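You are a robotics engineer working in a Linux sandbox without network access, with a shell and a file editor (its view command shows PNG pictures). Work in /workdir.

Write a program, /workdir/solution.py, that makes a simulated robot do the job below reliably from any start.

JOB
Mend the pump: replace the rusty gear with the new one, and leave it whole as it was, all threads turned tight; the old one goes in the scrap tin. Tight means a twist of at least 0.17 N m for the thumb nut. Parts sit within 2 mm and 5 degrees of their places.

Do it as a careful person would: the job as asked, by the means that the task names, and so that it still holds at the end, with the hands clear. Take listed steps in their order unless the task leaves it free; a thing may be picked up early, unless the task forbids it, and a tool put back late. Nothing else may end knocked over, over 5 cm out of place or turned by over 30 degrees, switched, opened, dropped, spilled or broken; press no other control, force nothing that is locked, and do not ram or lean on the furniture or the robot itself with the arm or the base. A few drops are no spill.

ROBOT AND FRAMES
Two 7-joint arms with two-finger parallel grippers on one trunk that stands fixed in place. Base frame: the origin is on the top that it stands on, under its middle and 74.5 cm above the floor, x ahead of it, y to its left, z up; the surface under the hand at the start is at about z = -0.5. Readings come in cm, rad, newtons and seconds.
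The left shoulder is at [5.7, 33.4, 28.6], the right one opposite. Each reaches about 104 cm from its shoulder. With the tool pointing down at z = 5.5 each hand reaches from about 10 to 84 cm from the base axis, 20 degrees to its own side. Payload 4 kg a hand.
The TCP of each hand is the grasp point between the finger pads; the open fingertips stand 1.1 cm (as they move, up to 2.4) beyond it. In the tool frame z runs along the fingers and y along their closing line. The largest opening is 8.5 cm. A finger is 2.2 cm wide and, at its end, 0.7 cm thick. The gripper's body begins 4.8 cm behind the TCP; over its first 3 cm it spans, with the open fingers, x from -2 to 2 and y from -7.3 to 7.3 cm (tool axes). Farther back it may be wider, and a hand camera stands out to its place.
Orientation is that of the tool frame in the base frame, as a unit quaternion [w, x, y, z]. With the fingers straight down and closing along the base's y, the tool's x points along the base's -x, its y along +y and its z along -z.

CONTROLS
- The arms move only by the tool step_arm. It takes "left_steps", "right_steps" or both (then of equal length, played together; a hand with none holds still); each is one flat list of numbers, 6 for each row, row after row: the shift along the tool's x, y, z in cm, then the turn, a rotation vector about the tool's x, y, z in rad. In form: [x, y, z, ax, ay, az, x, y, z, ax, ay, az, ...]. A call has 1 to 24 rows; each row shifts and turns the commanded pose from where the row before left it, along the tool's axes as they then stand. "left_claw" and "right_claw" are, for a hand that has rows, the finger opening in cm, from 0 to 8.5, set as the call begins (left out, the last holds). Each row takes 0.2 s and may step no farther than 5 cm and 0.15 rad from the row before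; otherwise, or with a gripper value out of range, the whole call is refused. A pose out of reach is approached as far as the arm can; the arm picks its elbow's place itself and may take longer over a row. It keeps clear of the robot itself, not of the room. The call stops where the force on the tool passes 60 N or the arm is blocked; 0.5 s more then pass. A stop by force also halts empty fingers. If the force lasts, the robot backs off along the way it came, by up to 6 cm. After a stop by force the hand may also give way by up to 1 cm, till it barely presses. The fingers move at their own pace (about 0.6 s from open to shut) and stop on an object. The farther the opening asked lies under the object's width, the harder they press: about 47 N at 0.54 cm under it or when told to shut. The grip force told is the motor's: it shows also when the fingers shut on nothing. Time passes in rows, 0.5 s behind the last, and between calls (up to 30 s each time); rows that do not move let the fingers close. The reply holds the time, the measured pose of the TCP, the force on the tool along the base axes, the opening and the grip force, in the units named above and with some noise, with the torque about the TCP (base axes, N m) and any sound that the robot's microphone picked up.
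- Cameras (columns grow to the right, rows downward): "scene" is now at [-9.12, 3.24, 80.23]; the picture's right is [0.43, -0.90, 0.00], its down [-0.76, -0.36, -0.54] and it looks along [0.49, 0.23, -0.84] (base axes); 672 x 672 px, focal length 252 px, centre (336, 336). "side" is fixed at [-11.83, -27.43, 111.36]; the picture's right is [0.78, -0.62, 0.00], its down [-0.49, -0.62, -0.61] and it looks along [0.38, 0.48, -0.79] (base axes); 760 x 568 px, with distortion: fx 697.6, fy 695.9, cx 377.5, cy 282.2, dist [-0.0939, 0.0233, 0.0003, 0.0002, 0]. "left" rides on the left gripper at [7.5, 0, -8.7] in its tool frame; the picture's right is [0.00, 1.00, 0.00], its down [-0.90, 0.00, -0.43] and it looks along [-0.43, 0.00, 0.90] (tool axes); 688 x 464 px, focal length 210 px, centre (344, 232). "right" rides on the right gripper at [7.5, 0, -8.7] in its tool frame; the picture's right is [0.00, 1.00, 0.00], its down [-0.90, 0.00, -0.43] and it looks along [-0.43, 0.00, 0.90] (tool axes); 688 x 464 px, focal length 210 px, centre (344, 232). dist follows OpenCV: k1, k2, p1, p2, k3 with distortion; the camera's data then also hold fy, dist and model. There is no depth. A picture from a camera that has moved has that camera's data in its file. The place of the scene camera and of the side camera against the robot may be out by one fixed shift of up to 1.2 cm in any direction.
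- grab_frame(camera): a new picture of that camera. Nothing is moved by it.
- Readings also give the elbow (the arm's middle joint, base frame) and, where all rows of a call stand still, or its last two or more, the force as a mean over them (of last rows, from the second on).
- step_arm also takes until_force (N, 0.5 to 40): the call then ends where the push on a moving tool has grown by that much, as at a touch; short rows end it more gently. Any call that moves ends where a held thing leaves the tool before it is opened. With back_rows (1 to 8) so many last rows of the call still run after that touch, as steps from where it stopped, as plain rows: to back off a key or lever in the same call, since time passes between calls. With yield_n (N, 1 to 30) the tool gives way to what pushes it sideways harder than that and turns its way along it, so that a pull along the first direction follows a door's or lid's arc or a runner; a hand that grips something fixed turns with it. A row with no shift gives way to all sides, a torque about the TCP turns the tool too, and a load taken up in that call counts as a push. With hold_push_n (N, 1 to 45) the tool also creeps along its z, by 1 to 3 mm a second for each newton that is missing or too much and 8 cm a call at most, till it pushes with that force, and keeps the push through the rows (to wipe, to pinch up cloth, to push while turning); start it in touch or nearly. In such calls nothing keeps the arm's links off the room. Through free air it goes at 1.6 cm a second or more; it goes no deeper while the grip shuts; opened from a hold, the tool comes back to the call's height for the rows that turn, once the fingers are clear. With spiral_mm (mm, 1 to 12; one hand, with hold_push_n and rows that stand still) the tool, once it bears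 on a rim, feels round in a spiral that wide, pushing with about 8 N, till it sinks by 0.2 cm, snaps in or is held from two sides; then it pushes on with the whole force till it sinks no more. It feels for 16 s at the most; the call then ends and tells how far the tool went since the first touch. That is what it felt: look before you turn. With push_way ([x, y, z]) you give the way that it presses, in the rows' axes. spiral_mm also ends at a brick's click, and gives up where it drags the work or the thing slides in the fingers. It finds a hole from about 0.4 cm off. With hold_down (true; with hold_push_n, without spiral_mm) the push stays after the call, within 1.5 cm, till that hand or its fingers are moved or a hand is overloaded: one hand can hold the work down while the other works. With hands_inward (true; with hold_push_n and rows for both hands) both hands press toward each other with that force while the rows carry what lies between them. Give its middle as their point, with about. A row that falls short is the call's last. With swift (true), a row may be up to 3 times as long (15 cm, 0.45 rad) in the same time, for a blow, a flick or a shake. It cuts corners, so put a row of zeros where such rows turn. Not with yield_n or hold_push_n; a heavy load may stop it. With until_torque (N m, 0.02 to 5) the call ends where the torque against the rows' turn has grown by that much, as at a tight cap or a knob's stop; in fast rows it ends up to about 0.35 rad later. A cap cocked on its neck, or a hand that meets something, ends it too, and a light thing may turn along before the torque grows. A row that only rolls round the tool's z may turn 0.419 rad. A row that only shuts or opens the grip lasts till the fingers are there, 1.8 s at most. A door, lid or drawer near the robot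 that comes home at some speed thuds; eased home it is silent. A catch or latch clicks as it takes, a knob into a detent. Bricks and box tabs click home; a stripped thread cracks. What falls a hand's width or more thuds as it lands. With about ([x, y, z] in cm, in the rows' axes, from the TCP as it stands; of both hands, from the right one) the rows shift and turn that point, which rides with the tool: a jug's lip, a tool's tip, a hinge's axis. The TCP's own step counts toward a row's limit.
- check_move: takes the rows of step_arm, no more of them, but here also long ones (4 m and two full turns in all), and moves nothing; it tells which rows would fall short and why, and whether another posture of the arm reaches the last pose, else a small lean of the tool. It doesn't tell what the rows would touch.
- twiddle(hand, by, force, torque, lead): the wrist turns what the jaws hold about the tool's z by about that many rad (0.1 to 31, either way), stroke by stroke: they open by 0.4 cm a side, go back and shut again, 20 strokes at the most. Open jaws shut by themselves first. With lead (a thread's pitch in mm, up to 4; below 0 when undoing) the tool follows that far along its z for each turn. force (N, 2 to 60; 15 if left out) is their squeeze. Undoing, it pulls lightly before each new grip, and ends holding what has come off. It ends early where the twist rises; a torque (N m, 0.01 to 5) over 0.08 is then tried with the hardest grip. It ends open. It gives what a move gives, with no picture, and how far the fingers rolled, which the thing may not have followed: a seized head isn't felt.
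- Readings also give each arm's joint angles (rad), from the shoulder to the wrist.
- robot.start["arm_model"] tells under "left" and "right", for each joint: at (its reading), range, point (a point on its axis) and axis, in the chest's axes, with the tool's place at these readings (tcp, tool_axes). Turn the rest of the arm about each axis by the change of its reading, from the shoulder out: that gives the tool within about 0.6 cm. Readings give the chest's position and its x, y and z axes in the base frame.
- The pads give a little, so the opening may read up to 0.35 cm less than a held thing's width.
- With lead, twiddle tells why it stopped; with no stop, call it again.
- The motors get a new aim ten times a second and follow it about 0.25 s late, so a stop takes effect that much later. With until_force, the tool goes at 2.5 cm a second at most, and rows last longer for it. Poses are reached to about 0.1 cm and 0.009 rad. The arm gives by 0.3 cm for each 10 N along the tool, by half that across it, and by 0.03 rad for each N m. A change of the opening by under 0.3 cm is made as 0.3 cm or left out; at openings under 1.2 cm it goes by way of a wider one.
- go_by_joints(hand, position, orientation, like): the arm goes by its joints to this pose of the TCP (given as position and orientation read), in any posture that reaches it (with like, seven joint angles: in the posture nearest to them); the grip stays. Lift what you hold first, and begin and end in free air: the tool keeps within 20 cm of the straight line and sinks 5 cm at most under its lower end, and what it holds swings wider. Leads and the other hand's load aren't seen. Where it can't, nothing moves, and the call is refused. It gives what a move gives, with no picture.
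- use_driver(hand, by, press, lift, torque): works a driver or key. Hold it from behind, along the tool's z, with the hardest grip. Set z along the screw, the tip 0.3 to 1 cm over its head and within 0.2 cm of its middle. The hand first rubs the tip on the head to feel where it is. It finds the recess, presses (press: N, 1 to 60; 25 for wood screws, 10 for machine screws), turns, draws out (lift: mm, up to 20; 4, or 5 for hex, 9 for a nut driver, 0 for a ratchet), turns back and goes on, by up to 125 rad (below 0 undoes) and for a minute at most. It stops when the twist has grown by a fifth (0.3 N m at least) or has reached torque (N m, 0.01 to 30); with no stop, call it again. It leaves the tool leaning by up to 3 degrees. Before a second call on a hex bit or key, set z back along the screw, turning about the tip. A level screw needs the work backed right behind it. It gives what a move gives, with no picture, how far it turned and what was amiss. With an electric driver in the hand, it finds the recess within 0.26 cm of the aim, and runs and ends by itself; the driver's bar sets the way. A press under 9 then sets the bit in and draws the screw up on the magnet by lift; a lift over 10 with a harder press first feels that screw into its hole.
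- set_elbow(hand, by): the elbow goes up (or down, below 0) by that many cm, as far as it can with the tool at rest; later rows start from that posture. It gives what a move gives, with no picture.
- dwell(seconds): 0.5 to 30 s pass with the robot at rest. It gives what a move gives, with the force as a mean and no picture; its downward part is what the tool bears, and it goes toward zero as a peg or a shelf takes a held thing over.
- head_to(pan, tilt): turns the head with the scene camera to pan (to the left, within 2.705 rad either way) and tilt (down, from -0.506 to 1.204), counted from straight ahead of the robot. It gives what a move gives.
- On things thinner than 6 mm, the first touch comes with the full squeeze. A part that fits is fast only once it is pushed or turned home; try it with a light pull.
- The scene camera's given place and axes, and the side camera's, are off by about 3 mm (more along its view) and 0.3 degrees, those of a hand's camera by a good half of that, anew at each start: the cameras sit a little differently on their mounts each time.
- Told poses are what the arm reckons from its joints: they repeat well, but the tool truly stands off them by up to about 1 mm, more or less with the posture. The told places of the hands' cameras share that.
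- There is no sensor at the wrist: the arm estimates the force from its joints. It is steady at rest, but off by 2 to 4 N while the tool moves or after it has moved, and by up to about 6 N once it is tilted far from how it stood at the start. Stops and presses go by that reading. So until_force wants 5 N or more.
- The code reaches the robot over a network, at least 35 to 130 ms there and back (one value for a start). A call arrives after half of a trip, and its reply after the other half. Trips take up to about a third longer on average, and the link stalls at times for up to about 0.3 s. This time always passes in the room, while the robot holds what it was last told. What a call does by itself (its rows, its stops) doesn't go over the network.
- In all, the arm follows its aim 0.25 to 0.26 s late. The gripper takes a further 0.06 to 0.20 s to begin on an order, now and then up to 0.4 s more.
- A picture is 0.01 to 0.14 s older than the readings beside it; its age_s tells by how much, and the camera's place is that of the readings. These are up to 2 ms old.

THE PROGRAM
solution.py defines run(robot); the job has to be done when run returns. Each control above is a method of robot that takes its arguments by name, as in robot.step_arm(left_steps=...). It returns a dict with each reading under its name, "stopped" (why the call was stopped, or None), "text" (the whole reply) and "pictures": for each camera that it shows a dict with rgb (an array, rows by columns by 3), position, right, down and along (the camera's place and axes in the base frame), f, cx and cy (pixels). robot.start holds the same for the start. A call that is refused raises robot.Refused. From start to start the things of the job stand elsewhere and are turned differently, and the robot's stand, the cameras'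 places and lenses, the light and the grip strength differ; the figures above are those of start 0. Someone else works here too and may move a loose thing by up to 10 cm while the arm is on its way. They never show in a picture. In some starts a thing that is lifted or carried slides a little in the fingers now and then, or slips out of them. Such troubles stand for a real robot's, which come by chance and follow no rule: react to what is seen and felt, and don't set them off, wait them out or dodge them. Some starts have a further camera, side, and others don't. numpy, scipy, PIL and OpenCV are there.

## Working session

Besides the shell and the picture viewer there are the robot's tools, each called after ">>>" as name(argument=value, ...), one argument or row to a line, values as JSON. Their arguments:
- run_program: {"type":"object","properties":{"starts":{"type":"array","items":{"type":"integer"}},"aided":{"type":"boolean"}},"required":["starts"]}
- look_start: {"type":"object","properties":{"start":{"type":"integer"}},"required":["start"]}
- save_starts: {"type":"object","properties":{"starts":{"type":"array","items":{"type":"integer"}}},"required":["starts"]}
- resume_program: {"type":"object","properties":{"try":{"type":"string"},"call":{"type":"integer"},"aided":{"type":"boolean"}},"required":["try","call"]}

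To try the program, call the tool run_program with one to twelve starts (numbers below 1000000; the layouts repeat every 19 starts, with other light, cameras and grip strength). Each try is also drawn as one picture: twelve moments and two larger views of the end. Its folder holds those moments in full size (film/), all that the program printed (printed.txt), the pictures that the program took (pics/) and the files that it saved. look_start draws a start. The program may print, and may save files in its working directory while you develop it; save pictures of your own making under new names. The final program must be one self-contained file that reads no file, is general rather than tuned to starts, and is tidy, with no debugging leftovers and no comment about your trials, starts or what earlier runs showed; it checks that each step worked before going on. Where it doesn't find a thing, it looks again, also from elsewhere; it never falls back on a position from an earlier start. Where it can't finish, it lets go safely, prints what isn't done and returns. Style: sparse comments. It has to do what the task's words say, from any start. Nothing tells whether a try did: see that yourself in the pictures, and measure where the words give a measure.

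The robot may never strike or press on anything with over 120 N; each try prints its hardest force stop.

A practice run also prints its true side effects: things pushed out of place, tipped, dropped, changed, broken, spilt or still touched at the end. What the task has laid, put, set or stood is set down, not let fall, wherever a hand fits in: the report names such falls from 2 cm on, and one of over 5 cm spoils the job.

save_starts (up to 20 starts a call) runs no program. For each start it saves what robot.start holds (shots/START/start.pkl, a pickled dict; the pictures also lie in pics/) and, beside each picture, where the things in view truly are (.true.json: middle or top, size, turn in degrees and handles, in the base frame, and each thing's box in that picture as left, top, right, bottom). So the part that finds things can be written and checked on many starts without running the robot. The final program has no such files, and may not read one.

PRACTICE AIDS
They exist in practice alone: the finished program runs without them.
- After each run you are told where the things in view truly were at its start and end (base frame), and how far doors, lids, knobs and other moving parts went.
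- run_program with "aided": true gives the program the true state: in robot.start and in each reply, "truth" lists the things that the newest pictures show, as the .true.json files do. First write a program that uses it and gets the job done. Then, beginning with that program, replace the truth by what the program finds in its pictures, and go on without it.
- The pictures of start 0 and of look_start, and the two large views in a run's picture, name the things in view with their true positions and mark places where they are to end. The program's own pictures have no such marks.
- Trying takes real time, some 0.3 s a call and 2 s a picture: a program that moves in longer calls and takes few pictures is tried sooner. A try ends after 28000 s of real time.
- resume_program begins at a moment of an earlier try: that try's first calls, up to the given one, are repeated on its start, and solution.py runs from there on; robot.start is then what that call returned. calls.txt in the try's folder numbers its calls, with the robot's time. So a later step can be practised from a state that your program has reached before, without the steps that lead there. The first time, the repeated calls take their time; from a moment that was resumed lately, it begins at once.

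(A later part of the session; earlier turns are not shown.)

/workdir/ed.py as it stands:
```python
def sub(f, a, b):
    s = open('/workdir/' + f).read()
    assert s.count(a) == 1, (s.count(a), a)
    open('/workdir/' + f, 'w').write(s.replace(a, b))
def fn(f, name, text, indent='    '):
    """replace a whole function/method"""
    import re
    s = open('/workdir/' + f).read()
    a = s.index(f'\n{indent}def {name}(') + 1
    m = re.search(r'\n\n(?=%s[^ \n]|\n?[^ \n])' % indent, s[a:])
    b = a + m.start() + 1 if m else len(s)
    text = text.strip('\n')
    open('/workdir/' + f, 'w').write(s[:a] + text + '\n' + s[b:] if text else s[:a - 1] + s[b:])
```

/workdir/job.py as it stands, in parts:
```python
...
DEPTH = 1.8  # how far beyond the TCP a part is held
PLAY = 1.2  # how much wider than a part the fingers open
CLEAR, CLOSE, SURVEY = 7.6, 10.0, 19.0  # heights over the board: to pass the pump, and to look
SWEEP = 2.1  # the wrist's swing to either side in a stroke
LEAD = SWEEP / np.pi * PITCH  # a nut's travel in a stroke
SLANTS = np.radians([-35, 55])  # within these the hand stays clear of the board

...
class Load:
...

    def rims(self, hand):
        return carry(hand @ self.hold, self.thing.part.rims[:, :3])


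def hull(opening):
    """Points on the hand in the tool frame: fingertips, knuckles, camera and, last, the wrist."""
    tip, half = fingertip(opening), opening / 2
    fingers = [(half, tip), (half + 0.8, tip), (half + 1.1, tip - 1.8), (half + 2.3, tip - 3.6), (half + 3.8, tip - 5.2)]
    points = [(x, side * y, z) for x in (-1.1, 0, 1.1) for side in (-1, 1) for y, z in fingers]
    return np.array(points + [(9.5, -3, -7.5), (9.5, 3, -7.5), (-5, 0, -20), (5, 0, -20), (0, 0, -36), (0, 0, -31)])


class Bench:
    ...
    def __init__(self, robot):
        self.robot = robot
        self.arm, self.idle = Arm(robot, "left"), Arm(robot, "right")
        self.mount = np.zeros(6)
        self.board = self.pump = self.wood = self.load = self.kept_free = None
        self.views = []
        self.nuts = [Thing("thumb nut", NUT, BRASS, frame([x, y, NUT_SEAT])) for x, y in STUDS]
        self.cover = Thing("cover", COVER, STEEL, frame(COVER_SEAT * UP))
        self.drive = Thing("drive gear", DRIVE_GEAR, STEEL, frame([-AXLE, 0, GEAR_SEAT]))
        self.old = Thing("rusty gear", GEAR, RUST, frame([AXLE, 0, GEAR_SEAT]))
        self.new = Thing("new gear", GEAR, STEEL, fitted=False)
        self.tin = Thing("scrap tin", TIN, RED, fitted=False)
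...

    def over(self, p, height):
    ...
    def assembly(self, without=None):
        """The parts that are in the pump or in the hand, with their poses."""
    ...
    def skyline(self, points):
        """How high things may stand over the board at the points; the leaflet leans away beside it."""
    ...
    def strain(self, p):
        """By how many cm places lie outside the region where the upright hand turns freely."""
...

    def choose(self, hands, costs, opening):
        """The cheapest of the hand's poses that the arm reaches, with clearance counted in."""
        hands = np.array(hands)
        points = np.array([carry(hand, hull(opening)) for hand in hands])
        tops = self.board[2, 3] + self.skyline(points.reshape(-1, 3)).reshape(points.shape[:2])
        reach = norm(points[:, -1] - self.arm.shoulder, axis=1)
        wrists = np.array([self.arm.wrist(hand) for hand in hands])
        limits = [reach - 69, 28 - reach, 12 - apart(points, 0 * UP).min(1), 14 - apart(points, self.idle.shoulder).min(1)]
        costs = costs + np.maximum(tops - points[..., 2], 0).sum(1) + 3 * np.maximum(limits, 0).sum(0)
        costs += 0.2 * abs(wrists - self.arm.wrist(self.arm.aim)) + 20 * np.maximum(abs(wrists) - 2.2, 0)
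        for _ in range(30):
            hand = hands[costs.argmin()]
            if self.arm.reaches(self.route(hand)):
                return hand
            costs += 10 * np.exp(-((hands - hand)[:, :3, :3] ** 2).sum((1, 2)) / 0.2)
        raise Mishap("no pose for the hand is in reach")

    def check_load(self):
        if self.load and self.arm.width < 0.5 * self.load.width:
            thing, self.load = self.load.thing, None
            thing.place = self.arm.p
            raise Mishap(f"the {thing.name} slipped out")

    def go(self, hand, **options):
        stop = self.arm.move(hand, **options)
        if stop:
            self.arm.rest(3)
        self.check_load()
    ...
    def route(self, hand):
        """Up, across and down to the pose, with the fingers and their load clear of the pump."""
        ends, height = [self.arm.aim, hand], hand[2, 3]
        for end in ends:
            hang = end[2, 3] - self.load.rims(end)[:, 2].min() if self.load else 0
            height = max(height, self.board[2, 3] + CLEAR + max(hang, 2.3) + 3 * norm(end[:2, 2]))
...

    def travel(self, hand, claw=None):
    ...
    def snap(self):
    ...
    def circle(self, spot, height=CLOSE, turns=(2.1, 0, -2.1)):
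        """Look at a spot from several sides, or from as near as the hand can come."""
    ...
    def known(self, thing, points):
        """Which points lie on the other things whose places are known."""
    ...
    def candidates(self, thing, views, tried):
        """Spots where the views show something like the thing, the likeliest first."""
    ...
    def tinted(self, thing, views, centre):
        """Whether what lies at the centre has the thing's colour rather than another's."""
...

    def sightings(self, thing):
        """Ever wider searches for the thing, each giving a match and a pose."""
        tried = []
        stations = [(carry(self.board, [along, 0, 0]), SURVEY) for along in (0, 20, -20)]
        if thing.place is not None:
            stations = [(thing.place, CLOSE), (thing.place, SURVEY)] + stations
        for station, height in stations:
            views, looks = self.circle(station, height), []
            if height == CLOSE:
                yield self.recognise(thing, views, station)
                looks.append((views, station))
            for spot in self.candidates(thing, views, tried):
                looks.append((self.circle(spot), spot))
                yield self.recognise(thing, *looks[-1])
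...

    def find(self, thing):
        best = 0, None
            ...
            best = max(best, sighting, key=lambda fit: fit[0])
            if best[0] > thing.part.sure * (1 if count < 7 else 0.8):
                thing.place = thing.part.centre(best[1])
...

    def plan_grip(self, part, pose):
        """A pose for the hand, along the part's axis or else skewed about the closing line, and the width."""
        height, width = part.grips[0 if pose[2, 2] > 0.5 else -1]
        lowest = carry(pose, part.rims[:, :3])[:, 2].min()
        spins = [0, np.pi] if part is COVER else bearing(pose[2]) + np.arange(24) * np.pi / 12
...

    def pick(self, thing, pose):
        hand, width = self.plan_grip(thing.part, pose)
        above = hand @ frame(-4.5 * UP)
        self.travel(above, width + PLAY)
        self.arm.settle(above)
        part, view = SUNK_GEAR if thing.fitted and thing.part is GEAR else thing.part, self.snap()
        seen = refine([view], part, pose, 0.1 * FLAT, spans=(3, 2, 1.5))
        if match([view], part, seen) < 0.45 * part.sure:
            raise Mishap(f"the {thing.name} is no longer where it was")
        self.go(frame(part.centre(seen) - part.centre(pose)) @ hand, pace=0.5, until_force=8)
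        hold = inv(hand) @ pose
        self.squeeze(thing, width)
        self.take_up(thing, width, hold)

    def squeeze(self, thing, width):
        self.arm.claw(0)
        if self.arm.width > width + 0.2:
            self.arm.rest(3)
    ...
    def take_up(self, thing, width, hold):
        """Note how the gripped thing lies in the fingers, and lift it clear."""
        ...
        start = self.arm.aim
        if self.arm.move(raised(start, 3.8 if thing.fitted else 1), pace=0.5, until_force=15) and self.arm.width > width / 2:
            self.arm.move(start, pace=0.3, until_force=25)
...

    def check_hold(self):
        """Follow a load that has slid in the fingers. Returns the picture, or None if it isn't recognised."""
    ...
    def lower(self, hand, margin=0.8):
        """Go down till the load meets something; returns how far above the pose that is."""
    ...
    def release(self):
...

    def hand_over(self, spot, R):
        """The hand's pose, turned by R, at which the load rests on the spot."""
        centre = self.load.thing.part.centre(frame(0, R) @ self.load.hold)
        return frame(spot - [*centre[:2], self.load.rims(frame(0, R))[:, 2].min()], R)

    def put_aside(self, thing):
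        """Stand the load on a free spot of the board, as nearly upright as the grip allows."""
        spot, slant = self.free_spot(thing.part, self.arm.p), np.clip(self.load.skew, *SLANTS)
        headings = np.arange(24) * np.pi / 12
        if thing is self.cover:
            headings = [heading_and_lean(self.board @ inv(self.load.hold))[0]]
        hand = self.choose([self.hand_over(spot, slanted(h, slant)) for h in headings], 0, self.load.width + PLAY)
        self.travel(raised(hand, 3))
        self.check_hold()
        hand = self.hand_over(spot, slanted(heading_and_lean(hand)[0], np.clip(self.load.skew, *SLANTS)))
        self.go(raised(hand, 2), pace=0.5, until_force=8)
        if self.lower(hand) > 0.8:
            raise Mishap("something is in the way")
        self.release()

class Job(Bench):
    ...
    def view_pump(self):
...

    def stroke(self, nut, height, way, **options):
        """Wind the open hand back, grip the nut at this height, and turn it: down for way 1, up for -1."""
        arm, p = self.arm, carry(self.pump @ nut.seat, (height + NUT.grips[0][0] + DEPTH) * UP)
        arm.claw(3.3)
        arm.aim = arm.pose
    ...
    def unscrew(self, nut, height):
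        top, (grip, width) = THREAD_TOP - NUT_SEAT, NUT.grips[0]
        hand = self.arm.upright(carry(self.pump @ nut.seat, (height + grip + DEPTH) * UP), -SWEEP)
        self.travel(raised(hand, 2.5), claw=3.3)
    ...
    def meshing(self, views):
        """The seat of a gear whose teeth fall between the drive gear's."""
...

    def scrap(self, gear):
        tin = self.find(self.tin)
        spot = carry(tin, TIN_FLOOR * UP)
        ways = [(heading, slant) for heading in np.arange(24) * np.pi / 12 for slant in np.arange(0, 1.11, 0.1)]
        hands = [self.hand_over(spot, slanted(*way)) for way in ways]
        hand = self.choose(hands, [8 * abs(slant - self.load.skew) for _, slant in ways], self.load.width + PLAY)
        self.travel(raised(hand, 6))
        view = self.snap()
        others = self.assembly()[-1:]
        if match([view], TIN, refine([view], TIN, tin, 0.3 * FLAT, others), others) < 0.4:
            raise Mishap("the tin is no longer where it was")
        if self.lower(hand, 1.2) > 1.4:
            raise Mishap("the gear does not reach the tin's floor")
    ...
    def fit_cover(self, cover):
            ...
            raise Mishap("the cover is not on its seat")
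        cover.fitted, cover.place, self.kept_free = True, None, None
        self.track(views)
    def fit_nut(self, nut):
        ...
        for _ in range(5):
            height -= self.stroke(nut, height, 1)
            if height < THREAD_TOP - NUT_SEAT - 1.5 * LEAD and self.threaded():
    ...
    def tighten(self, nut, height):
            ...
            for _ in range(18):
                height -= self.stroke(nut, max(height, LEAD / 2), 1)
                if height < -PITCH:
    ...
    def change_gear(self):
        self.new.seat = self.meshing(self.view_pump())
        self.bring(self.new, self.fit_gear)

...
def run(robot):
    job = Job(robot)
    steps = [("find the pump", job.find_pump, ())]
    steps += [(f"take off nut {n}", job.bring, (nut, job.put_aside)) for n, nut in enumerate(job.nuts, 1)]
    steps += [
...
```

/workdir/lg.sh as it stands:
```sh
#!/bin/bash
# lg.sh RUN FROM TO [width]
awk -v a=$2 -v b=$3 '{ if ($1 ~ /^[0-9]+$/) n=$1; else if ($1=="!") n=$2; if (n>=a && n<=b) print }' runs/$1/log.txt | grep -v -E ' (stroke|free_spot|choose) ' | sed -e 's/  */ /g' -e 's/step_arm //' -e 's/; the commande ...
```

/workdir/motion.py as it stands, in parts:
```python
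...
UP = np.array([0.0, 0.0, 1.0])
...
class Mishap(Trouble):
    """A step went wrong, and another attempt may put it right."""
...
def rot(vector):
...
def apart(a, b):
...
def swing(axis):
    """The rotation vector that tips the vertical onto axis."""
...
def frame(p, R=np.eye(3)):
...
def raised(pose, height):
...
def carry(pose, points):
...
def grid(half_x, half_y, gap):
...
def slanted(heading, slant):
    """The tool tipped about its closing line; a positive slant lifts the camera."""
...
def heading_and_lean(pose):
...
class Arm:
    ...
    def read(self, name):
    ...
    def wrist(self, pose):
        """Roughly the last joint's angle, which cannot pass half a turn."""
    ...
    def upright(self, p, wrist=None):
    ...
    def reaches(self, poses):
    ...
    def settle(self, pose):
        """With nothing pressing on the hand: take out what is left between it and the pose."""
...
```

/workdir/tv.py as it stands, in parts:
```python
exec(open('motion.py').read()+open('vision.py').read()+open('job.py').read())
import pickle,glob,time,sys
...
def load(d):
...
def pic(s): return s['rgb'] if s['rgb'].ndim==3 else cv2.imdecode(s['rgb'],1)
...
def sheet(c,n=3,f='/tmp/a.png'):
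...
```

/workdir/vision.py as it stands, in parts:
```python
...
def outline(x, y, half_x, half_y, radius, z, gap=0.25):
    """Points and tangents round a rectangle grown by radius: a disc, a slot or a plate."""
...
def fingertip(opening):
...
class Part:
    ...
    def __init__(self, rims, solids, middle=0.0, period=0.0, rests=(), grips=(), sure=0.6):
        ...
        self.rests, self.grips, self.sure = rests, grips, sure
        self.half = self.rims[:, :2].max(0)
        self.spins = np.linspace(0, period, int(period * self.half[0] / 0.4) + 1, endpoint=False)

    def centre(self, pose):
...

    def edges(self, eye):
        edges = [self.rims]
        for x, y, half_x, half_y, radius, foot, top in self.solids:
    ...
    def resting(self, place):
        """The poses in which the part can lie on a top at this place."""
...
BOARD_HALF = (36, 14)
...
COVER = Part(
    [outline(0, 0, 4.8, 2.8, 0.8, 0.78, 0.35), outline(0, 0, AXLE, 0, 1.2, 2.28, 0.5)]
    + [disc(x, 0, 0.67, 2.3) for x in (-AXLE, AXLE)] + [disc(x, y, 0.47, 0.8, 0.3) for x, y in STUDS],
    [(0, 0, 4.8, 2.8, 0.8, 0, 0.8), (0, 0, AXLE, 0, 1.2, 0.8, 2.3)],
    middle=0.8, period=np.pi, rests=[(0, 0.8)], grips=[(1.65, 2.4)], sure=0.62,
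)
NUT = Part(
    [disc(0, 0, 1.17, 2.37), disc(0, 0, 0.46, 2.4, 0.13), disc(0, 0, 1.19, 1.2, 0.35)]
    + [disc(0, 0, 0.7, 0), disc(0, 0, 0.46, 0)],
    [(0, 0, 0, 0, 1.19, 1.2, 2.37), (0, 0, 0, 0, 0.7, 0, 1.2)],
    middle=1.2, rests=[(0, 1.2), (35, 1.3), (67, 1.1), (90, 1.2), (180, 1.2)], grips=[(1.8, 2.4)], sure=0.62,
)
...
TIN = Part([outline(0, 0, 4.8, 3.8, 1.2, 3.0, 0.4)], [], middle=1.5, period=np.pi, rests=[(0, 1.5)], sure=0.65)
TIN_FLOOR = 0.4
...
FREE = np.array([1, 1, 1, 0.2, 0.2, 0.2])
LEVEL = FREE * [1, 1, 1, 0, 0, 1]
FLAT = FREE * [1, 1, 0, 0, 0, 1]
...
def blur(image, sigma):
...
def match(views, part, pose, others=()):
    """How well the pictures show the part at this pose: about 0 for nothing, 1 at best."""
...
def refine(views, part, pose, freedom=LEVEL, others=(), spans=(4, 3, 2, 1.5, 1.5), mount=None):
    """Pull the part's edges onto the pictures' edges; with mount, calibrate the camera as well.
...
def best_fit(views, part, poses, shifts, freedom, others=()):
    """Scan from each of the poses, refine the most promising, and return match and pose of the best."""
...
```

View /tmp/a.png

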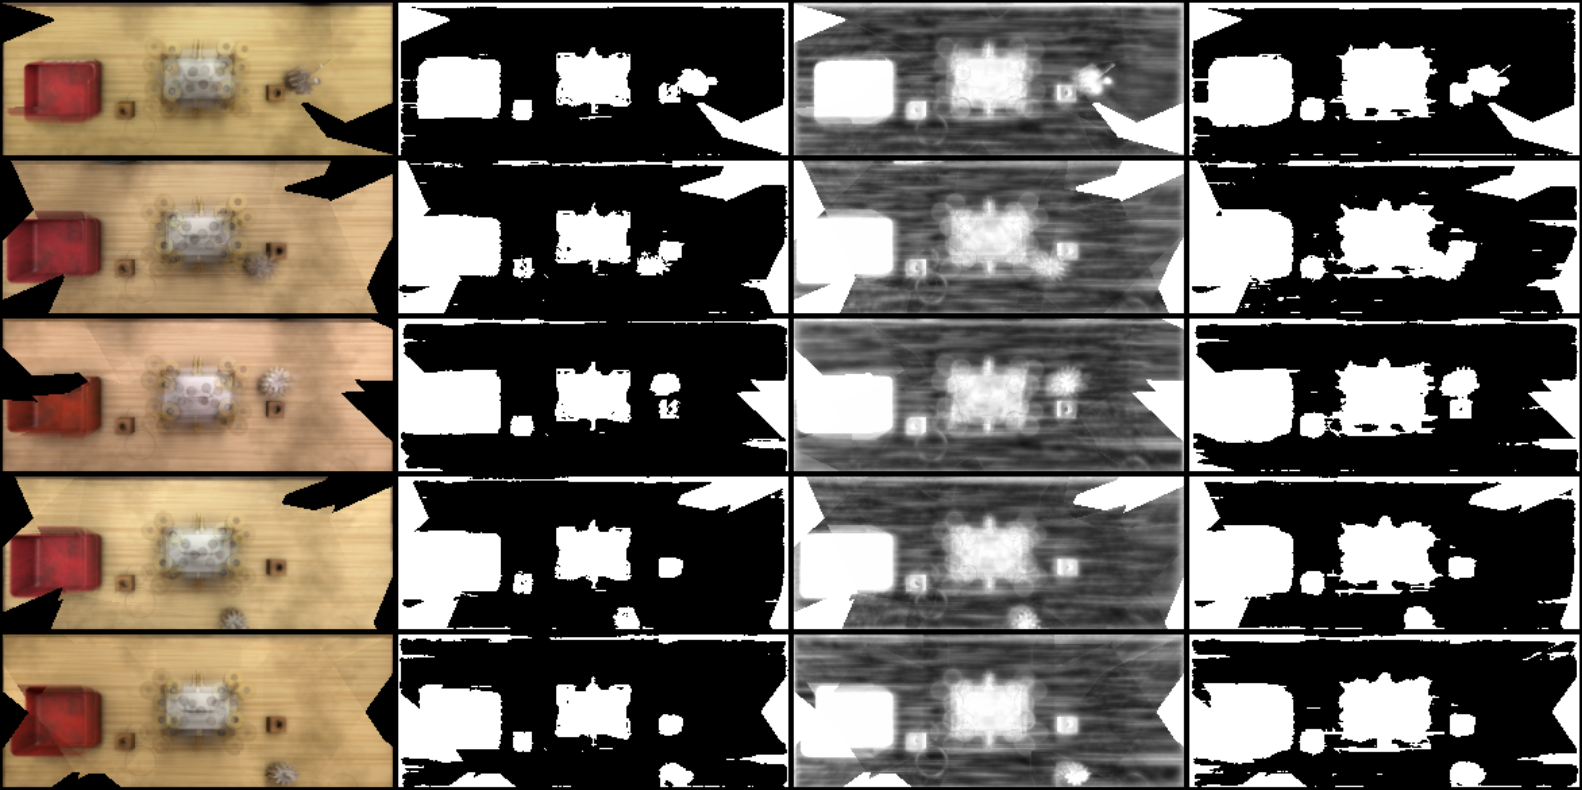

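```bash
cd /workdir && ./lg.sh 015_start0 336 392 200| grep -v true; echo; ./lg.sh 015_start29 525 590 200| grep -v true; echo; ./lg.sh 015_start13 585 670 200; ./lg.sh 015_start26 275 305 200
```

```text
338 t536 threaded [] -> False z 8.46 F [ 1.6 -1.6 -1.2] Tz -0.13 w 2.4 j [-1.01 0.9 1.62]
 ! 341 stopped in row 8 (right hand): the held thing left the tool
Once more with the thumb nut: the thumb nut slipped out.
350 t550 recognise [thumb nut [V V V] [26.64 25.21 13.34]] -> [0.36 <[28.79 26.51 2.03] yaw -17.7 tilt 96.5>] 
350 t550 candidates -> [[23.86 20.59 2.22] [34.06 13.63 2.22] [25.69 28.01 2.22]] 
359 t561 recognise [thumb nut [V V V] [23.86 20.59 2.22]] -> [0.40 <[23.97 23.13 2.39] yaw -1.2 tilt 76.2>] 
368 t572 recognise [thumb nut [V V V] [34.06 13.63 2.22]] -> [0.39 <[32.63 12.77 2.57] yaw 178.5 tilt 93.8>] 
378 t585 recognise [thumb nut [V V V] [25.69 28.01 2.22]] -> [0.37 <[24.61 27.96 2.42] yaw 38.3 tilt 88.2>] 
378 t585 recognise [thumb nut [V V V] [26.64 25.21 13.34] ..] -> [0.45 <[27.37 26.32 7.03] yaw -29.3 tilt 95.2>] 
378 t585 recognise [thumb nut [V V V] [23.86 20.59 2.22] ..] -> [0.45 <[24.21 18.52 2.98] yaw -1.1 tilt 78.5>] 
378 t585 recognise [thumb nut [V V V] [34.06 13.63 2.22] ..] -> [0.39 <[32.63 12.77 2.59] yaw 178.5 tilt 93.7>] 
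378 t585 recognise [thumb nut [V V V] [25.69 28.01 2.22] ..] -> [0.37 <[24.61 27.96 2.42] yaw 38.3 tilt 88.2>] 
388 t608 candidates -> [[32.29 13.2 2.22] [34.36 20.37 2.22] [41.49 23.05 2.22]] 

532 t806 take_up -> None hold <[ 0. -0. 5.4] yaw -127.7 tilt 180.0> look <[-0. 0. 5.4] yaw -127.0 tilt 179.0>
 ! 533 stopped in row 4 (left hand): the held thing left the tool
Once more with the rusty gear: the rusty gear slipped out.
543 t819 recognise [rusty gear [V V V] [43.34 13.35 16.14]] -> [0.18 <[44.03 14.76 2.74] yaw 33.6 tilt 96.0>] 
543 t819 candidates -> [[60.74 20.03 2.71] [58.82 23.83 2.71] [43.47 13.42 2.71]] 
552 t833 recognise [rusty gear [V V V] [60.74 20.03 2.71]] -> [0.26 <[59.58 18.71 3.07] yaw -58.8 tilt 89.9>] 
561 t847 recognise [rusty gear [V V V] [58.82 23.83 2.71]] -> [0.23 <[58.4 21.53 2.57] yaw -42.7 tilt 85.7>] 
570 t860 recognise [rusty gear [V V V] [43.47 13.42 2.71]] -> [0.20 <[44.14 14.83 2.58] yaw 32.6 tilt 95.1>] 
570 t860 recognise [rusty gear [V V V] [43.34 13.35 16.14] ..] -> [0.34 <[44.05 13.6 2.65] yaw 6.8 tilt 22.7>] 
570 t860 recognise [rusty gear [V V V] [60.74 20.03 2.71] ..] -> [0.20 <[58.98 20.84 6.65] yaw -65.5 tilt 93.7>] 
570 t860 recognise [rusty gear [V V V] [58.82 23.83 2.71] ..] -> [0.17 <[58.62 21.31 6.05] yaw -66.1 tilt 94.8>] 
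570 t860 recognise [rusty gear [V V V] [43.47 13.42 2.71] ..] -> [0.33 <[44.03 13.59 2.62] yaw 6.2 tilt 22.5>] 
580 t903 candidates -> [[61.25 22.64 2.71] [63.17 18.84 2.71] [60.09 26.6 2.71]] 
589 t915 recognise [rusty gear [V V V] [61.25 22.64 2.71]] -> [0.25 <[58.1 21.21 3.26] yaw -82.5 tilt 95.2>] 

 ! 586 stopped in row 8 (right hand): touch
586 t897 lower -> -0.01 z 6.64 F [ 0.8 -2.6 -1.2] Tz 0.08 w 2.39 j [-0.89 0.82 -0.03]
599 t914 track -> True <[26.21 25.13 0.82] yaw -84.3 tilt 0.0>
599 t914 bring [cover fit_cover] -> None 
== [thumb nut fit_nut]
608 t926 recognise [thumb nut [V V V] [36.83 20.28 2.08]] -> [0.83 <[36.78 20.28 0.79] yaw -0.4 tilt 0.0>] 
608 t926 find -> <[36.78 20.28 0.79] yaw -0.4 tilt 0.0> 
 true [([34.9, 14.0, 2.1], -159.0, 0), ([36.7, 25.0, 2.1], -21.0, 0), ([36.8, 20.3, 2.1], 1.0, 0), ([35.5, 7.8, 2.1], 97.0, 0)]
Once more with the thumb nut: the fingers missed the thumb nut.
630 t953 recognise [thumb nut [V V V] [36.78 20.28 1.99]] -> [0.00 <[34.28 20.85 1.05] yaw -107.4 tilt 96.8>] 
630 t953 candidates -> [[31.73 16.26 2.02] [31.34 25.76 2.02] [35.71 5.83 2.02]] 
639 t965 recognise [thumb nut [V V V] [31.73 16.26 2.02]] -> [0.63 <[30.45 15.35 2.1 ] yaw -52.1 tilt 89.9>] 
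639 t965 find -> <[30.45 15.35 2.1 ] yaw -52.1 tilt 89.9> 
 true [([34.9, 14.0, 2.1], -159.0, 0), ([36.7, 25.0, 2.1], -21.0, 0), ([31.4, 16.1, 2.1], -52.0, 90), ([35.5, 7.8, 2.1], 97.0, 0)]
 ! 648 stopped in row 8 (right hand): touch
Once more with the thumb nut: stopped in row 8 (right hand): the force on the tool changed by as much as was asked; the commanded pose now lies on the row's line, as far along as the tool got.
659 t996 recognise [thumb nut [V V V] [31.4 16.08 2.1 ]] -> [0.63 <[30.47 15.32 2.11] yaw -52.4 tilt 90.1>] 
659 t996 find -> <[30.47 15.32 2.11] yaw -52.4 tilt 90.1> 
 true [([34.9, 13.9, 2.1], -159.0, 0), ([36.7, 25.0, 2.1], -21.0, 0), ([31.4, 16.1, 2.1], -52.0, 90), ([35.5, 7.8, 2.1], 97.0, 0)]
 ! 668 stopped in row 9 (right hand): touch
Once more with the thumb nut: stopped in row 9 (right hand): the force on the tool changed by as much as was asked; the commanded pose now lies on the row's line, as far along as the tool got.
 ! 284 stops so far: 1 | stopped in row 6 (right hand): the arm was blocked (hand on something outside)
 ! 285 stops so far: 1
 ! 286 stops so far: 1
 ! 287 stops so far: 1
 ! 288 stops so far: 1
 ! 289 stops so far: 1
 ! 290 stops so far: 1
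Once more with the thumb nut: the fingers missed the thumb nut.
 ! 291 stops so far: 1
 ! 292 stops so far: 1
 ! 293 stops so far: 1
 ! 295 stops so far: 1
 ! 296 stops so far: 1
 ! 298 stops so far: 1
 ! 299 stops so far: 1
300 t471 track -> True <[50.01 -5.1 0.53] yaw -13.1 tilt 0.0>
300 t471 rise -> 0.05 
 true [([45.0, -6.7, 5.8], -75.0, 0), ([38.7, -6.3, 1.7], 123.0, 0), ([50.6, -14.7, 1.7], -139.0, 0), ([55.0, -3.7, 5.9], 167.0, 0)]
 ! 301 stops so far: 1
 ! 302 stops so far: 1
 ! 303 stops so far: 1
 ! 304 stops so far: 1
 ! 305 stops so far: 1
```

```bash
cd /workdir && grep -E '^(2[6-9][0-9]) ' runs/015_start26/log.txt | cut -c1-170; sed -n 272,292p runs/015_start26/calls.txt | tr '\n' ' '; echo; grep -E '^(609|640) ' runs/015_start13/log.txt;  python - <<'E'
exec(open('tv.py').read())
c=[]
for run,calls in (('015_start0',(347,)),('015_start29',(537,540,543)),('015_start13',(605,617,636,647)),('015_start26',(297,))):
    S=load(run)
    for k in calls:
        s=min(S,key=lambda s:abs(s['call']-k))
        c.append(cv2.putText(cv2.resize(pic(s)[90:390,122:566],(516,348),interpolation=cv2.INTER_AREA),f"{run} {s['call']} {' '.join(s['by'][1:])}",(5,340),0,.6,(255,255,0),2))
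sheet(c,3)
E
```

```text
268 t426 track  -> True <[50.02 -4.93  0.53] yaw -12.9 tilt 0.0>
268 t426 rise  -> -0.06 
281 t444 stroke [thumb nut -0.06 -1] -> 0.08 z 7.63 F [ 4.7 -3.  10.5] Tz 0.05 w 2.41 j [-1.28  1.11  1.21]
272 431.3 s step_arm 273 432.1 s step_arm 274 432.9 s step_arm 275 433.7 s step_arm 276 434.5 s step_arm 277 435.7 s step_arm 278 436.9 s step_arm 279 438.1 s step_arm 280 439.4 s step_arm 281 443.6 s step_arm 282 445.0 s step_arm 283 445.8 s step_arm 284 447.9 s step_arm 285 448.7 s step_arm 286 450.1 s step_arm 287 451.3 s step_arm 288 452.5 s step_arm 289 453.7 s step_arm 290 455.7 s step_arm 291 457.5 s step_arm 292 460.9 s step_arm 
609 t926 choose  -> <[36.78 20.28  4.39] yaw 175.0 tilt 180.0> 
640 t965 choose  -> <[33.31 17.05  4.12] yaw 46.2 tilt 146.9> 
```

View /tmp/a.png

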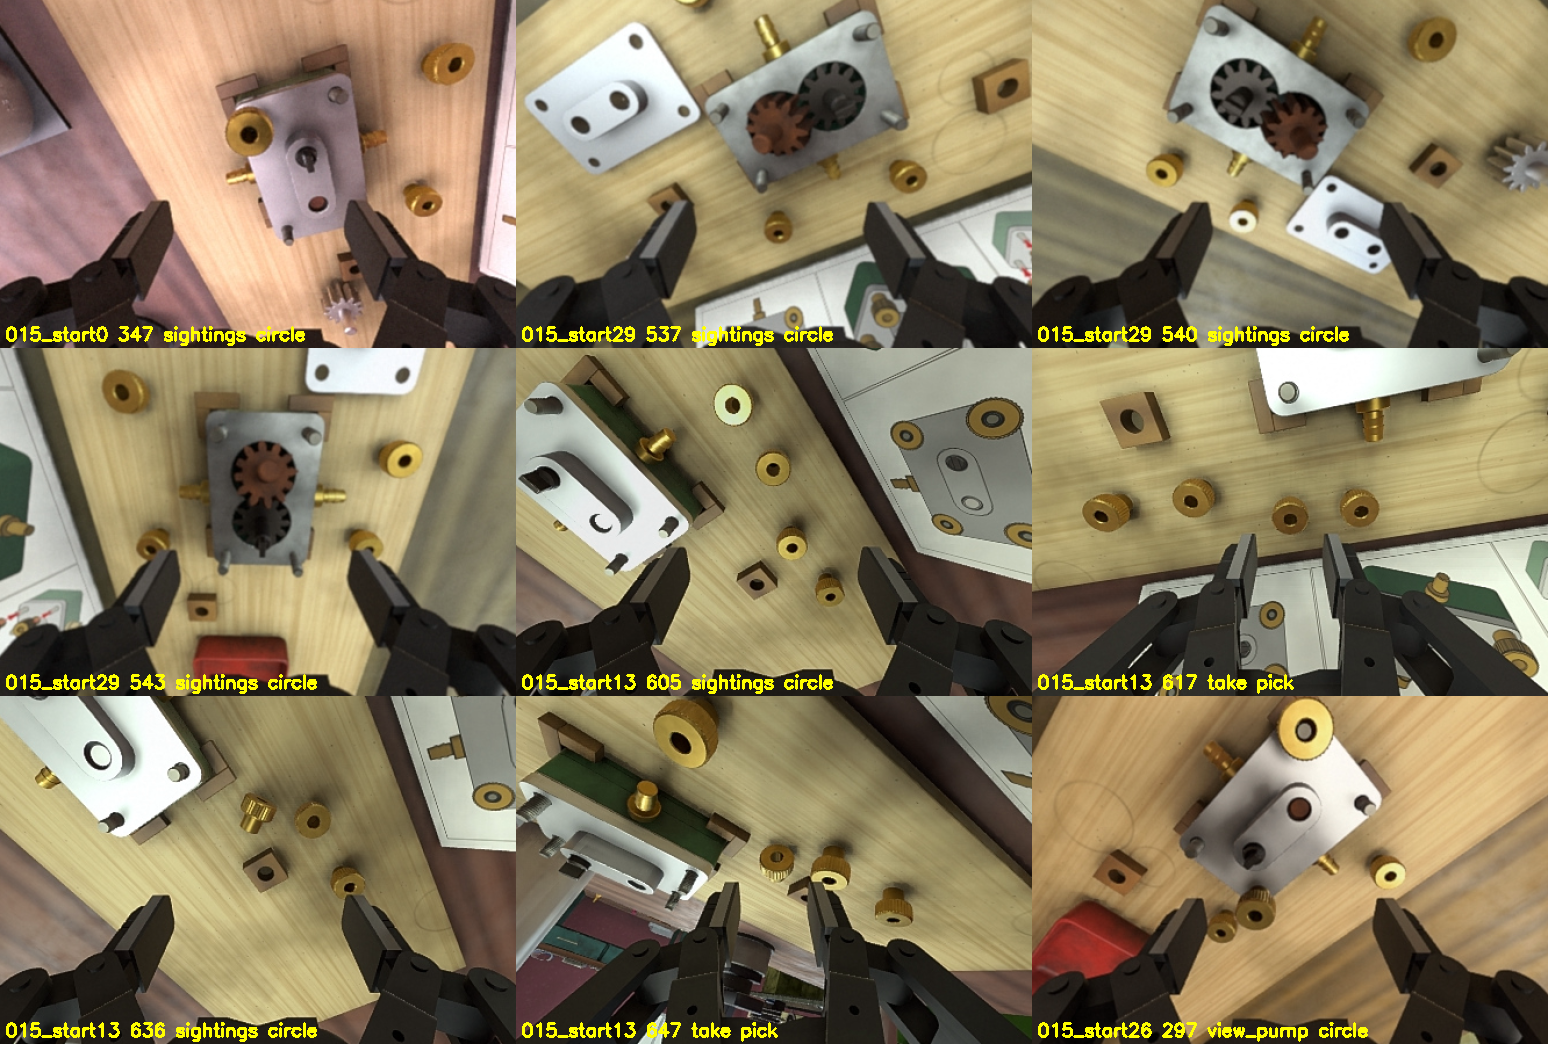

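```bash
cd /workdir && python - <<'E'
from ed import *
sub('vision.py','''        self.half = self.rims[:, :2].max(0)
''','''        self.half = self.rims[:, :2].max(0)
        self.skin = np.vstack(rims + [outline(*solid[:5], solid[5]) for solid in solids])[:, :3]
''')
sub('job.py','''    def rims(self, hand):
        return carry(hand @ self.hold, self.thing.part.rims[:, :3])
''','''    def lowest(self, hand):
        return self.thing.part.lowest(hand @ self.hold)
''')
sub('vision.py','''    def edges(self, eye):
''','''    def lowest(self, pose):
        return carry(pose, self.skin)[:, 2].min()

    def edges(self, eye):
''')
sub('job.py','self.load.rims(end)[:, 2].min()','self.load.lowest(end)')
sub('job.py','self.load.rims(frame(0, R))[:, 2].min()','self.load.lowest(frame(0, R))')
sub('job.py','lowest = carry(pose, part.rims[:, :3])[:, 2].min()','lowest = part.lowest(pose)')
sub('job.py','[-35, 55]','[-35, 60]')
fn('job.py','hull','''
def hull(opening):
    """Points on the hand in the tool frame: fingers, body, camera and, last, the wrist."""
    profile = [(0.8, 0), (0.9, 0.9), (1.1, 1.8), (1.6, 2.7), (2.3, 3.6), (3.8, 5.2)]
    points = [(x, side * (opening / 2 + y), fingertip(opening) - z) for x in (-1.1, 0, 1.1) for side in (-1, 1) for y, z in profile]
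    points += [(x, y, z) for y in (-3, 0, 3) for x, z in [(-3.5, -6), (-4, -12), (9.5, -7.5), (-5, -20), (5, -20)]]
    return np.array(points + [(0, 0, -36), (0, 0, -31)])
''','')
sub('job.py','''        self.board = self.pump = self.wood = self.load = self.kept_free = None
        self.views = []
''','''        self.board = self.pump = self.wood = self.load = self.kept_free = None
        self.views, self.bad_spots, self.bad_hands = [], [], []
''')
fn('job.py','free_spot','''
    def free_spot(self, part, near, room=0.8):
        """A spot of bare board for the part; the greater room is, the farther it keeps from other things."""
        layout = grid(BOARD_HALF[0] - 2, BOARD_HALF[1] - 2, 0.25)
        ground = carry(self.board, layout)
        taken = blur(self.skyline(ground.reshape(-1, 3)).reshape(ground.shape[:2]) > 0, 1.5) > 0.5
        zones = [(self.pump[:3, 3], COVER.half + 1.5)] + [(spot, 1) for spot in self.bad_spots]
        zones += [(thing.place, thing.part.half) for thing in self.things if thing.place is not None]
        if self.cover.fitted and part is not COVER:
            zones.append((self.kept_free, COVER.half))
        for middle, half in zones:
            taken |= (abs((ground - middle) @ self.board[:3, :2]) < half).all(2)
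        barred = cv2.dilate(np.uint8(taken), np.ones(2 * np.int32(4 * part.half) + 1))
        gap = cv2.distanceTransform(1 - barred, cv2.DIST_L2, 5) / 4
        overhang = np.maximum(abs(layout[..., :2]) + part.half + 0.8 - BOARD_HALF, 0).sum(2)
        cost = 250 * np.exp(-gap / room) + 60 * overhang + apart(ground, near) + 5 * self.strain(ground)
        return ground[np.unravel_index(cost.argmin(), cost.shape)]
''')
fn('job.py','choose','''
    def choose(self, hands, costs, opening):
        """The cheapest of the hand's poses that the arm reaches, with clearance counted in."""
        hands = np.array(hands)
        points = np.array([carry(hand, hull(opening)) for hand in hands])
        tops = self.board[2, 3] + self.skyline(points.reshape(-1, 3)).reshape(points.shape[:2])
        reach = norm(points[:, -1] - self.arm.shoulder, axis=1)
        wrists = np.array([self.arm.wrist(hand) for hand in hands])
        limits = [reach - 69, 28 - reach, 12 - apart(points, 0 * UP).min(1), 14 - apart(points, self.idle.shoulder).min(1)]
        costs = costs + 4 * np.maximum(tops - points[..., 2], 0).sum(1) + 3 * np.maximum(limits, 0).sum(0)
        costs += 0.2 * abs(wrists - self.arm.wrist(self.arm.aim)) + 20 * np.maximum(abs(wrists) - 2.2, 0)

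        def like(hand):
            return np.exp(-((hands - hand)[:, :3, :3] ** 2).sum((1, 2)) / 0.2)

        for hand in self.bad_hands:
            costs += 30 * like(hand) * (apart(hands[:, :3, 3], hand[:3, 3]) < 3)
        for _ in range(30):
            hand = hands[costs.argmin()]
            if self.arm.reaches(self.route(hand)):
                return hand
            costs += 20 * like(hand)
        raise Mishap("no pose for the hand is in reach")
''')
fn('job.py','check_load','''
    def check_load(self):
        """Notice a load that has gone; over its seat it may have fallen back onto it."""
        if self.load and self.arm.width < 0.5 * self.load.width:
            thing, self.load = self.load.thing, None
            thing.place = self.arm.p
            if thing.seat is not None and thing is not self.cover:
                thing.fitted = apart(thing.place, (self.pump @ thing.seat)[:3, 3]) < 2
            raise Mishap(f"the {thing.name} slipped out")
''')
fn('job.py','recognise','''
    def recognise(self, thing, views, spot, heights):
        """The thing's match and pose near the spot, if it lies at about one of these heights."""
        part, others = thing.part, self.assembly()
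        reach = 1.2 + 0.3 * part.half[0]
        shifts = grid(reach, reach, 0.2)[:, :, None] + np.outer([-0.25, 0, 0.25], UP)
        poses = [pose for height in heights for pose in part.resting(self.over(spot, height))]
        freedom = FLAT if part is TIN else FREE
        score, pose = best_fit(views, part, poses, shifts, freedom, others)
        centre, tip = part.centre(pose), swing(pose[:3, 2] * np.sign(pose[2, 2]))
        if norm(tip) * part.half[0] < 0.28:
            pose = refine(views, part, frame(centre, rot(-tip)) @ frame(-centre) @ pose, freedom * (LEVEL > 0), others)
        return score * (self.tinted(thing, views, centre) and not self.known(thing, centre)), pose

    def inspect(self, thing, spot):
        """Look at the spot for the thing: on the board, else on the pump or on whatever is there."""
        views = self.circle(spot)
        fit = self.recognise(thing, views, spot, [0])
        if fit[0] > 1.1 * thing.part.sure or thing is self.tin:
            return fit
        on_pump = (abs(carry(inv(self.pump), spot)[:2]) < COVER.half + thing.part.half).all()
        heights = np.arange(1, 8) * 0.75 if on_pump else [-1.5, -0.75, 0.75]
        return max(fit, self.recognise(thing, views, spot, heights), key=lambda fit: fit[0])
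''')
fn('job.py','sightings','''
    def sightings(self, thing):
        """Ever wider searches for the thing, each giving a match and a pose."""
        tried, stations = [], [carry(self.board, [along, 0, 0]) for along in (0, 20, -20)]
        if thing.place is not None:
            yield self.inspect(thing, thing.place)
            stations = [None, thing.place] + stations
        for station in stations:
            views = self.views if station is None else self.circle(station, SURVEY)
            for spot in self.candidates(thing, views, tried):
                yield self.inspect(thing, spot)
                tried.append(spot)
''')
sub('job.py','(1 if count < 7 else 0.8)','(1 if count < 6 else 0.8)')
fn('job.py','pick','''
    def pick(self, thing, pose):
        part, others = thing.part, self.assembly(thing.part)
        hand, width = self.plan_grip(part, pose)
        self.bad_hands.append(hand)
        above = hand @ frame(-4.5 * UP)
        self.travel(above, width + PLAY)
        self.arm.settle(above)
        views = [self.snap()]
        seen = refine(views, part, pose, 0.1 * FLAT, others, spans=(3, 2, 1.5))
        if match(views, part, seen, others) < 0.35 * part.sure:
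            raise Mishap(f"the {thing.name} is no longer where it was")
        self.go(frame(part.centre(seen) - part.centre(pose)) @ hand, pace=0.5, until_force=8)
        self.squeeze(thing, width)
        self.bad_hands.clear()
        self.take_up(thing, width, inv(hand) @ pose)
''')
sub('job.py','raised(start, 3.8 if thing.fitted else 1)','raised(start, 3.8)')
fn('job.py','hand_over','''
    def plan_rest(self, spot, care):
        """A pose for the hand at which the load rests on the spot; care is how much it matters that it be upright."""
        load, headings = self.load, np.arange(24) * np.pi / 12
        if load.thing is self.cover:
            headings = [heading_and_lean(self.board @ inv(load.hold))[0]]
        hands, costs = [], []
        for slant in [np.clip(load.skew, *SLANTS), *np.linspace(*SLANTS, 13)]:
            for heading in headings:
                hand = frame(0, slanted(heading, slant))
                foot = [*load.thing.part.centre(hand @ load.hold)[:2], load.lowest(hand)]
                hands.append(frame(spot - foot) @ hand)
                costs.append(care * abs(slant - load.skew))
        return self.choose(hands, costs, load.width + PLAY)
''')
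fn('job.py','put_aside','''
    def put_aside(self, thing):
        """Stand the load on a free spot of the board, as nearly upright as the grip allows."""
        self.check_hold()
        spot = self.free_spot(thing.part, self.arm.p, 0.8 + 2 * min(abs(self.load.skew), 1))
        self.bad_spots.append(spot)
        hand = self.plan_rest(spot, 60)
        self.travel(raised(hand, 1.5))
        if self.lower(hand) > 0.8:
            raise Mishap("something is in the way")
        self.bad_spots.clear()
        self.release()
''')
fn('job.py','scrap','''
    def scrap(self, gear):
        tin = self.find(self.tin)
        hand = self.plan_rest(carry(tin, TIN_FLOOR * UP), 8)
        self.travel(raised(hand, 4.5))
        views, others = [self.snap()], self.assembly()
        if match(views, TIN, refine(views, TIN, tin, 0.3 * FLAT, others), others) < 0.4:
            raise Mishap("the tin is no longer where it was")
        if self.lower(hand, 1.2) > 1.4:
            raise Mishap("the gear does not reach the tin's floor")
        self.release()
''')
sub('job.py','''        arm, p = self.arm, carry(self.pump @ nut.seat, (height + NUT.grips[0][0] + DEPTH) * UP)
''','''        arm, p = self.arm, self.at_nut(nut, height)
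''')
sub('job.py','''    def stroke(self,''','''    def at_nut(self, nut, height):
        """The TCP's place for the nut at this height on its stud, with the fingertips above the cover's boss."""
        return carry(self.pump @ nut.seat, (max(height, 0.36) + NUT.grips[0][0] + DEPTH) * UP)

    def stroke(self,''')
sub('job.py','self.arm.upright(carry(self.pump @ nut.seat, (height + grip + DEPTH) * UP), -SWEEP)','self.arm.upright(self.at_nut(nut, height), -SWEEP)')
sub('job.py','self.stroke(nut, max(height, LEAD / 2), 1)','self.stroke(nut, height, 1)')
sub('job.py','cover.fitted, cover.place, self.kept_free = True, None, None','cover.fitted, cover.place = True, None')
sub('job.py','''    steps = [("find the pump", job.find_pump, ())]
''','''    steps = [("find the pump", job.find_pump, ()), ("find the scrap tin", job.find, (job.tin,))]
''')
sub('job.py','''        self.new.seat = self.meshing(self.view_pump())
''','''        self.old.seat, self.new.seat = None, self.meshing(self.view_pump())
''')
E
./lg.sh 015_start25 520 800 150 | grep -v true | head -50; grep -E '^(7[0-9][0-9]) .*stroke' runs/015_start25/log.txt | cut -c1-130 | tail -6
```

```text
521 t806 track -> True <[33.34 10.12 1.02] yaw -120.6 tilt 0.0>
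521 t806 rise -> 0.01 
521 t806 meshing [[V V V]] -> <[1.8 0. 0.5] yaw 15.4 tilt 0.0> 
535 t821 take_up -> None hold <[0. 0. 5.4] yaw -74.7 tilt 180.0> look <[-0.04 -0. 5.28] yaw -74.7 tilt 178.3>
545 t834 candidates -> [[46.91 30.3 2.52] [53.79 37.57 2.52] [44.89 20.47 2.52]] 
554 t845 recognise [scrap tin [V V V] [46.91 30.3 2.52]] -> [0.93 <[46.48 29.58 1.02] yaw 59.5 tilt 0.0>] 
554 t845 find -> <[46.48 29.58 1.02] yaw 59.5 tilt 0.0> 
 ! 561 stopped in row 19 (right hand): touch
561 t856 lower -> 0.41 z 6.21 F [-0.4 -1.7 0.3] Tz 0.18 w 1.17 j [-0.55 0.48 0.15]
564 t859 bring [rusty gear scrap] -> None 
574 t873 track -> True <[33.36 10.1 1.02] yaw -120.5 tilt 0.0>
574 t873 meshing [[V V V]] -> <[1.8 0. 0.5] yaw -14.5 tilt 0.0> 
== [new gear fit_gear]
584 t886 candidates -> [[24.37 -6.03 2.87] [28.57 4.55 2.87] [26.01 8.09 2.87]] 
593 t898 recognise [new gear [V V V] [24.37 -6.03 2.87]] -> [0.65 <[24.55 -5.78 1.04] yaw 9.0 tilt 0.0>] 
593 t898 find -> <[24.55 -5.78 1.04] yaw 9.0 tilt 0.0> 
604 t911 take_up -> None hold <[0. 0. 5.4] yaw -70.7 tilt 180.0> look <[0.22 0. 5.61] yaw -70.9 tilt 174.2>
613 t923 check_hold [] -> V hold <[0. 0. 5.4] yaw -70.7 tilt 180.0> look <[0.22 0. 5.61] yaw -70.9 tilt 174.2>
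613 t923 track -> True <[33.33 10.07 1.02] yaw -120.4 tilt 0.0>
 ! 616 stopped in row 14 (right hand): touch
616 t929 lower -> 1.74 z 7.64 F [-0.1 -1.2 -1. ] Tz 0.14 w 1.21 j [-0.28 0.24 -0.09]
 ! 618 the right tool went since the first touch: [0.15, 0.25, -0.86] | stopped in row 2 (right hand): it sank and bears again, or is held from two si
618 t937 coax -> 0.79 z 6.69 F [ 1.1 -1.3 -1.1] Tz 0.12 w 1.21 j [-0.28 0.24 -0.08]
628 t948 check_hold [] -> V hold <[-0.48 0. 5.93] yaw -69.6 tilt 176.7> look <[-0.28 0.01 6.16] yaw -69.7 tilt 177.5>
628 t948 track -> True <[33.33 10.07 1.02] yaw -120.4 tilt 0.0>
 ! 631 stopped in row 24 (right hand): touch
631 t956 lower -> 0.19 z 6.64 F [-1.3 -1.3 0.6] Tz 0.17 w 1.21 j [-0.27 0.26 -0.08]
644 t973 track -> True <[33.35 10.11 1.02] yaw -120.5 tilt 0.0>
644 t973 rise -> 0.01 
644 t973 bring [new gear fit_gear] -> None 
== [cover fit_cover]
653 t985 recognise [cover [V V V] [21.8 2.39 1.83]] -> [0.22 <[18.77 1.95 1.02] yaw 57.2 tilt 0.0>] 
653 t985 candidates -> [[17.71 -0.09 1.82] [12.66 -5.23 1.82] [16.75 7.15 1.82]] 
663 t998 recognise [cover [V V V] [17.71 -0.09 1.82]] -> [0.89 <[16.83 -1.09 1.05] yaw 57.3 tilt 0.0>] 
663 t998 find -> <[16.83 -1.09 1.05] yaw 57.3 tilt 0.0> 
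674 t1011 take_up -> None hold <[-0. -0. 3.45] yaw 180.0 tilt 180.0> look <[-0.04 0.01 3.51] yaw -180.0 tilt 179.6>
680 t1018 check_hold [] -> V hold <[-0. -0. 3.45] yaw 180.0 tilt 180.0> look <[-0.04 0.01 3.51] yaw -180.0 tilt 179.6>
 ! 684 stopped in row 7 (right hand): touch
684 t1023 lower -> 3.55 z 10.20 F [ 0.5 -1.1 -2.2] Tz 0.01 w 2.42 j [-0.28 0.23 -0.14]
 ! 685 the right tool went since the first touch: [-0.02, 0.08, -0.07]
685 t1042 coax -> -0.02 z 6.63 F [-1.5 3.7 1.3] Tz -0.34 w 2.42 j [-0.27 0.25 -0.14]
698 t1061 track -> True <[33.35 10.13 1.02] yaw -119.4 tilt 0.0>
698 t1061 bring [cover fit_cover] -> None 
== [thumb nut fit_nut]
707 t1072 recognise [thumb nut [V V V] [23.65 12.6 2.25]] -> [0.87 <[23.64 12.58 1.21] yaw -2.3 tilt 0.0>] 
707 t1072 find -> <[23.64 12.58 1.21] yaw -2.3 tilt 0.0> 
719 t1084 take_up -> None hold <[0. 0. 3.6] yaw -169.9 tilt 180.0> look <[0.02 0. 3.79] yaw -169.8 tilt 177.4>
727 t1092 check_hold [] -> V hold <[0. 0. 3.6] yaw -169.9 tilt 180.0> look <[0.02 0. 3.79] yaw -169.8 tilt 177.4>
727 t1092 track -> True <[33.33 10.03 1.02] yaw -118.6 tilt 0.0>
 ! 731 stopped in row 9 (right hand): touch
750 t1130 stroke [thumb nut 0.72 1] -> 0.08 z 8.24 F [-1.8  2.6  0.2] Tz 0.18 w 2.42 j [ 1.16 -0.93 -1.27]
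761 t1147 stroke [thumb nut 0.63 1] -> 0.08 z 8.15 F [-0.9  3.4 -0.6] Tz 0.04 w 2.38 j [ 1.1  -0.9  -1.31]
768 t1160 stroke [thumb nut 0.55 1] -> 0.08 z 8.04 F [-1.2  4.4 -0.6] Tz 0.06 w 2.38 j [ 1.15 -0.93 -1.28]
775 t1173 stroke [thumb nut 0.47 1] -> 0.08 z 7.98 F [-1.3  3.5 -0.4] Tz 0.0 w 2.42 j [ 1.14 -0.93 -1.28]
784 t1188 stroke [thumb nut 0.38 1] -> 0.08 z 7.83 F [-0.5  3.2  0.1] Tz 0.07 w 2.38 j [ 1.19 -0.97 -1.25]
791 t1201 stroke [thumb nut 0.30 1] -> 0.08 z 7.81 F [-0.9  2.5 -0.5] Tz 0.01 w 2.42 j [ 1.16 -0.94 -1.27]
```

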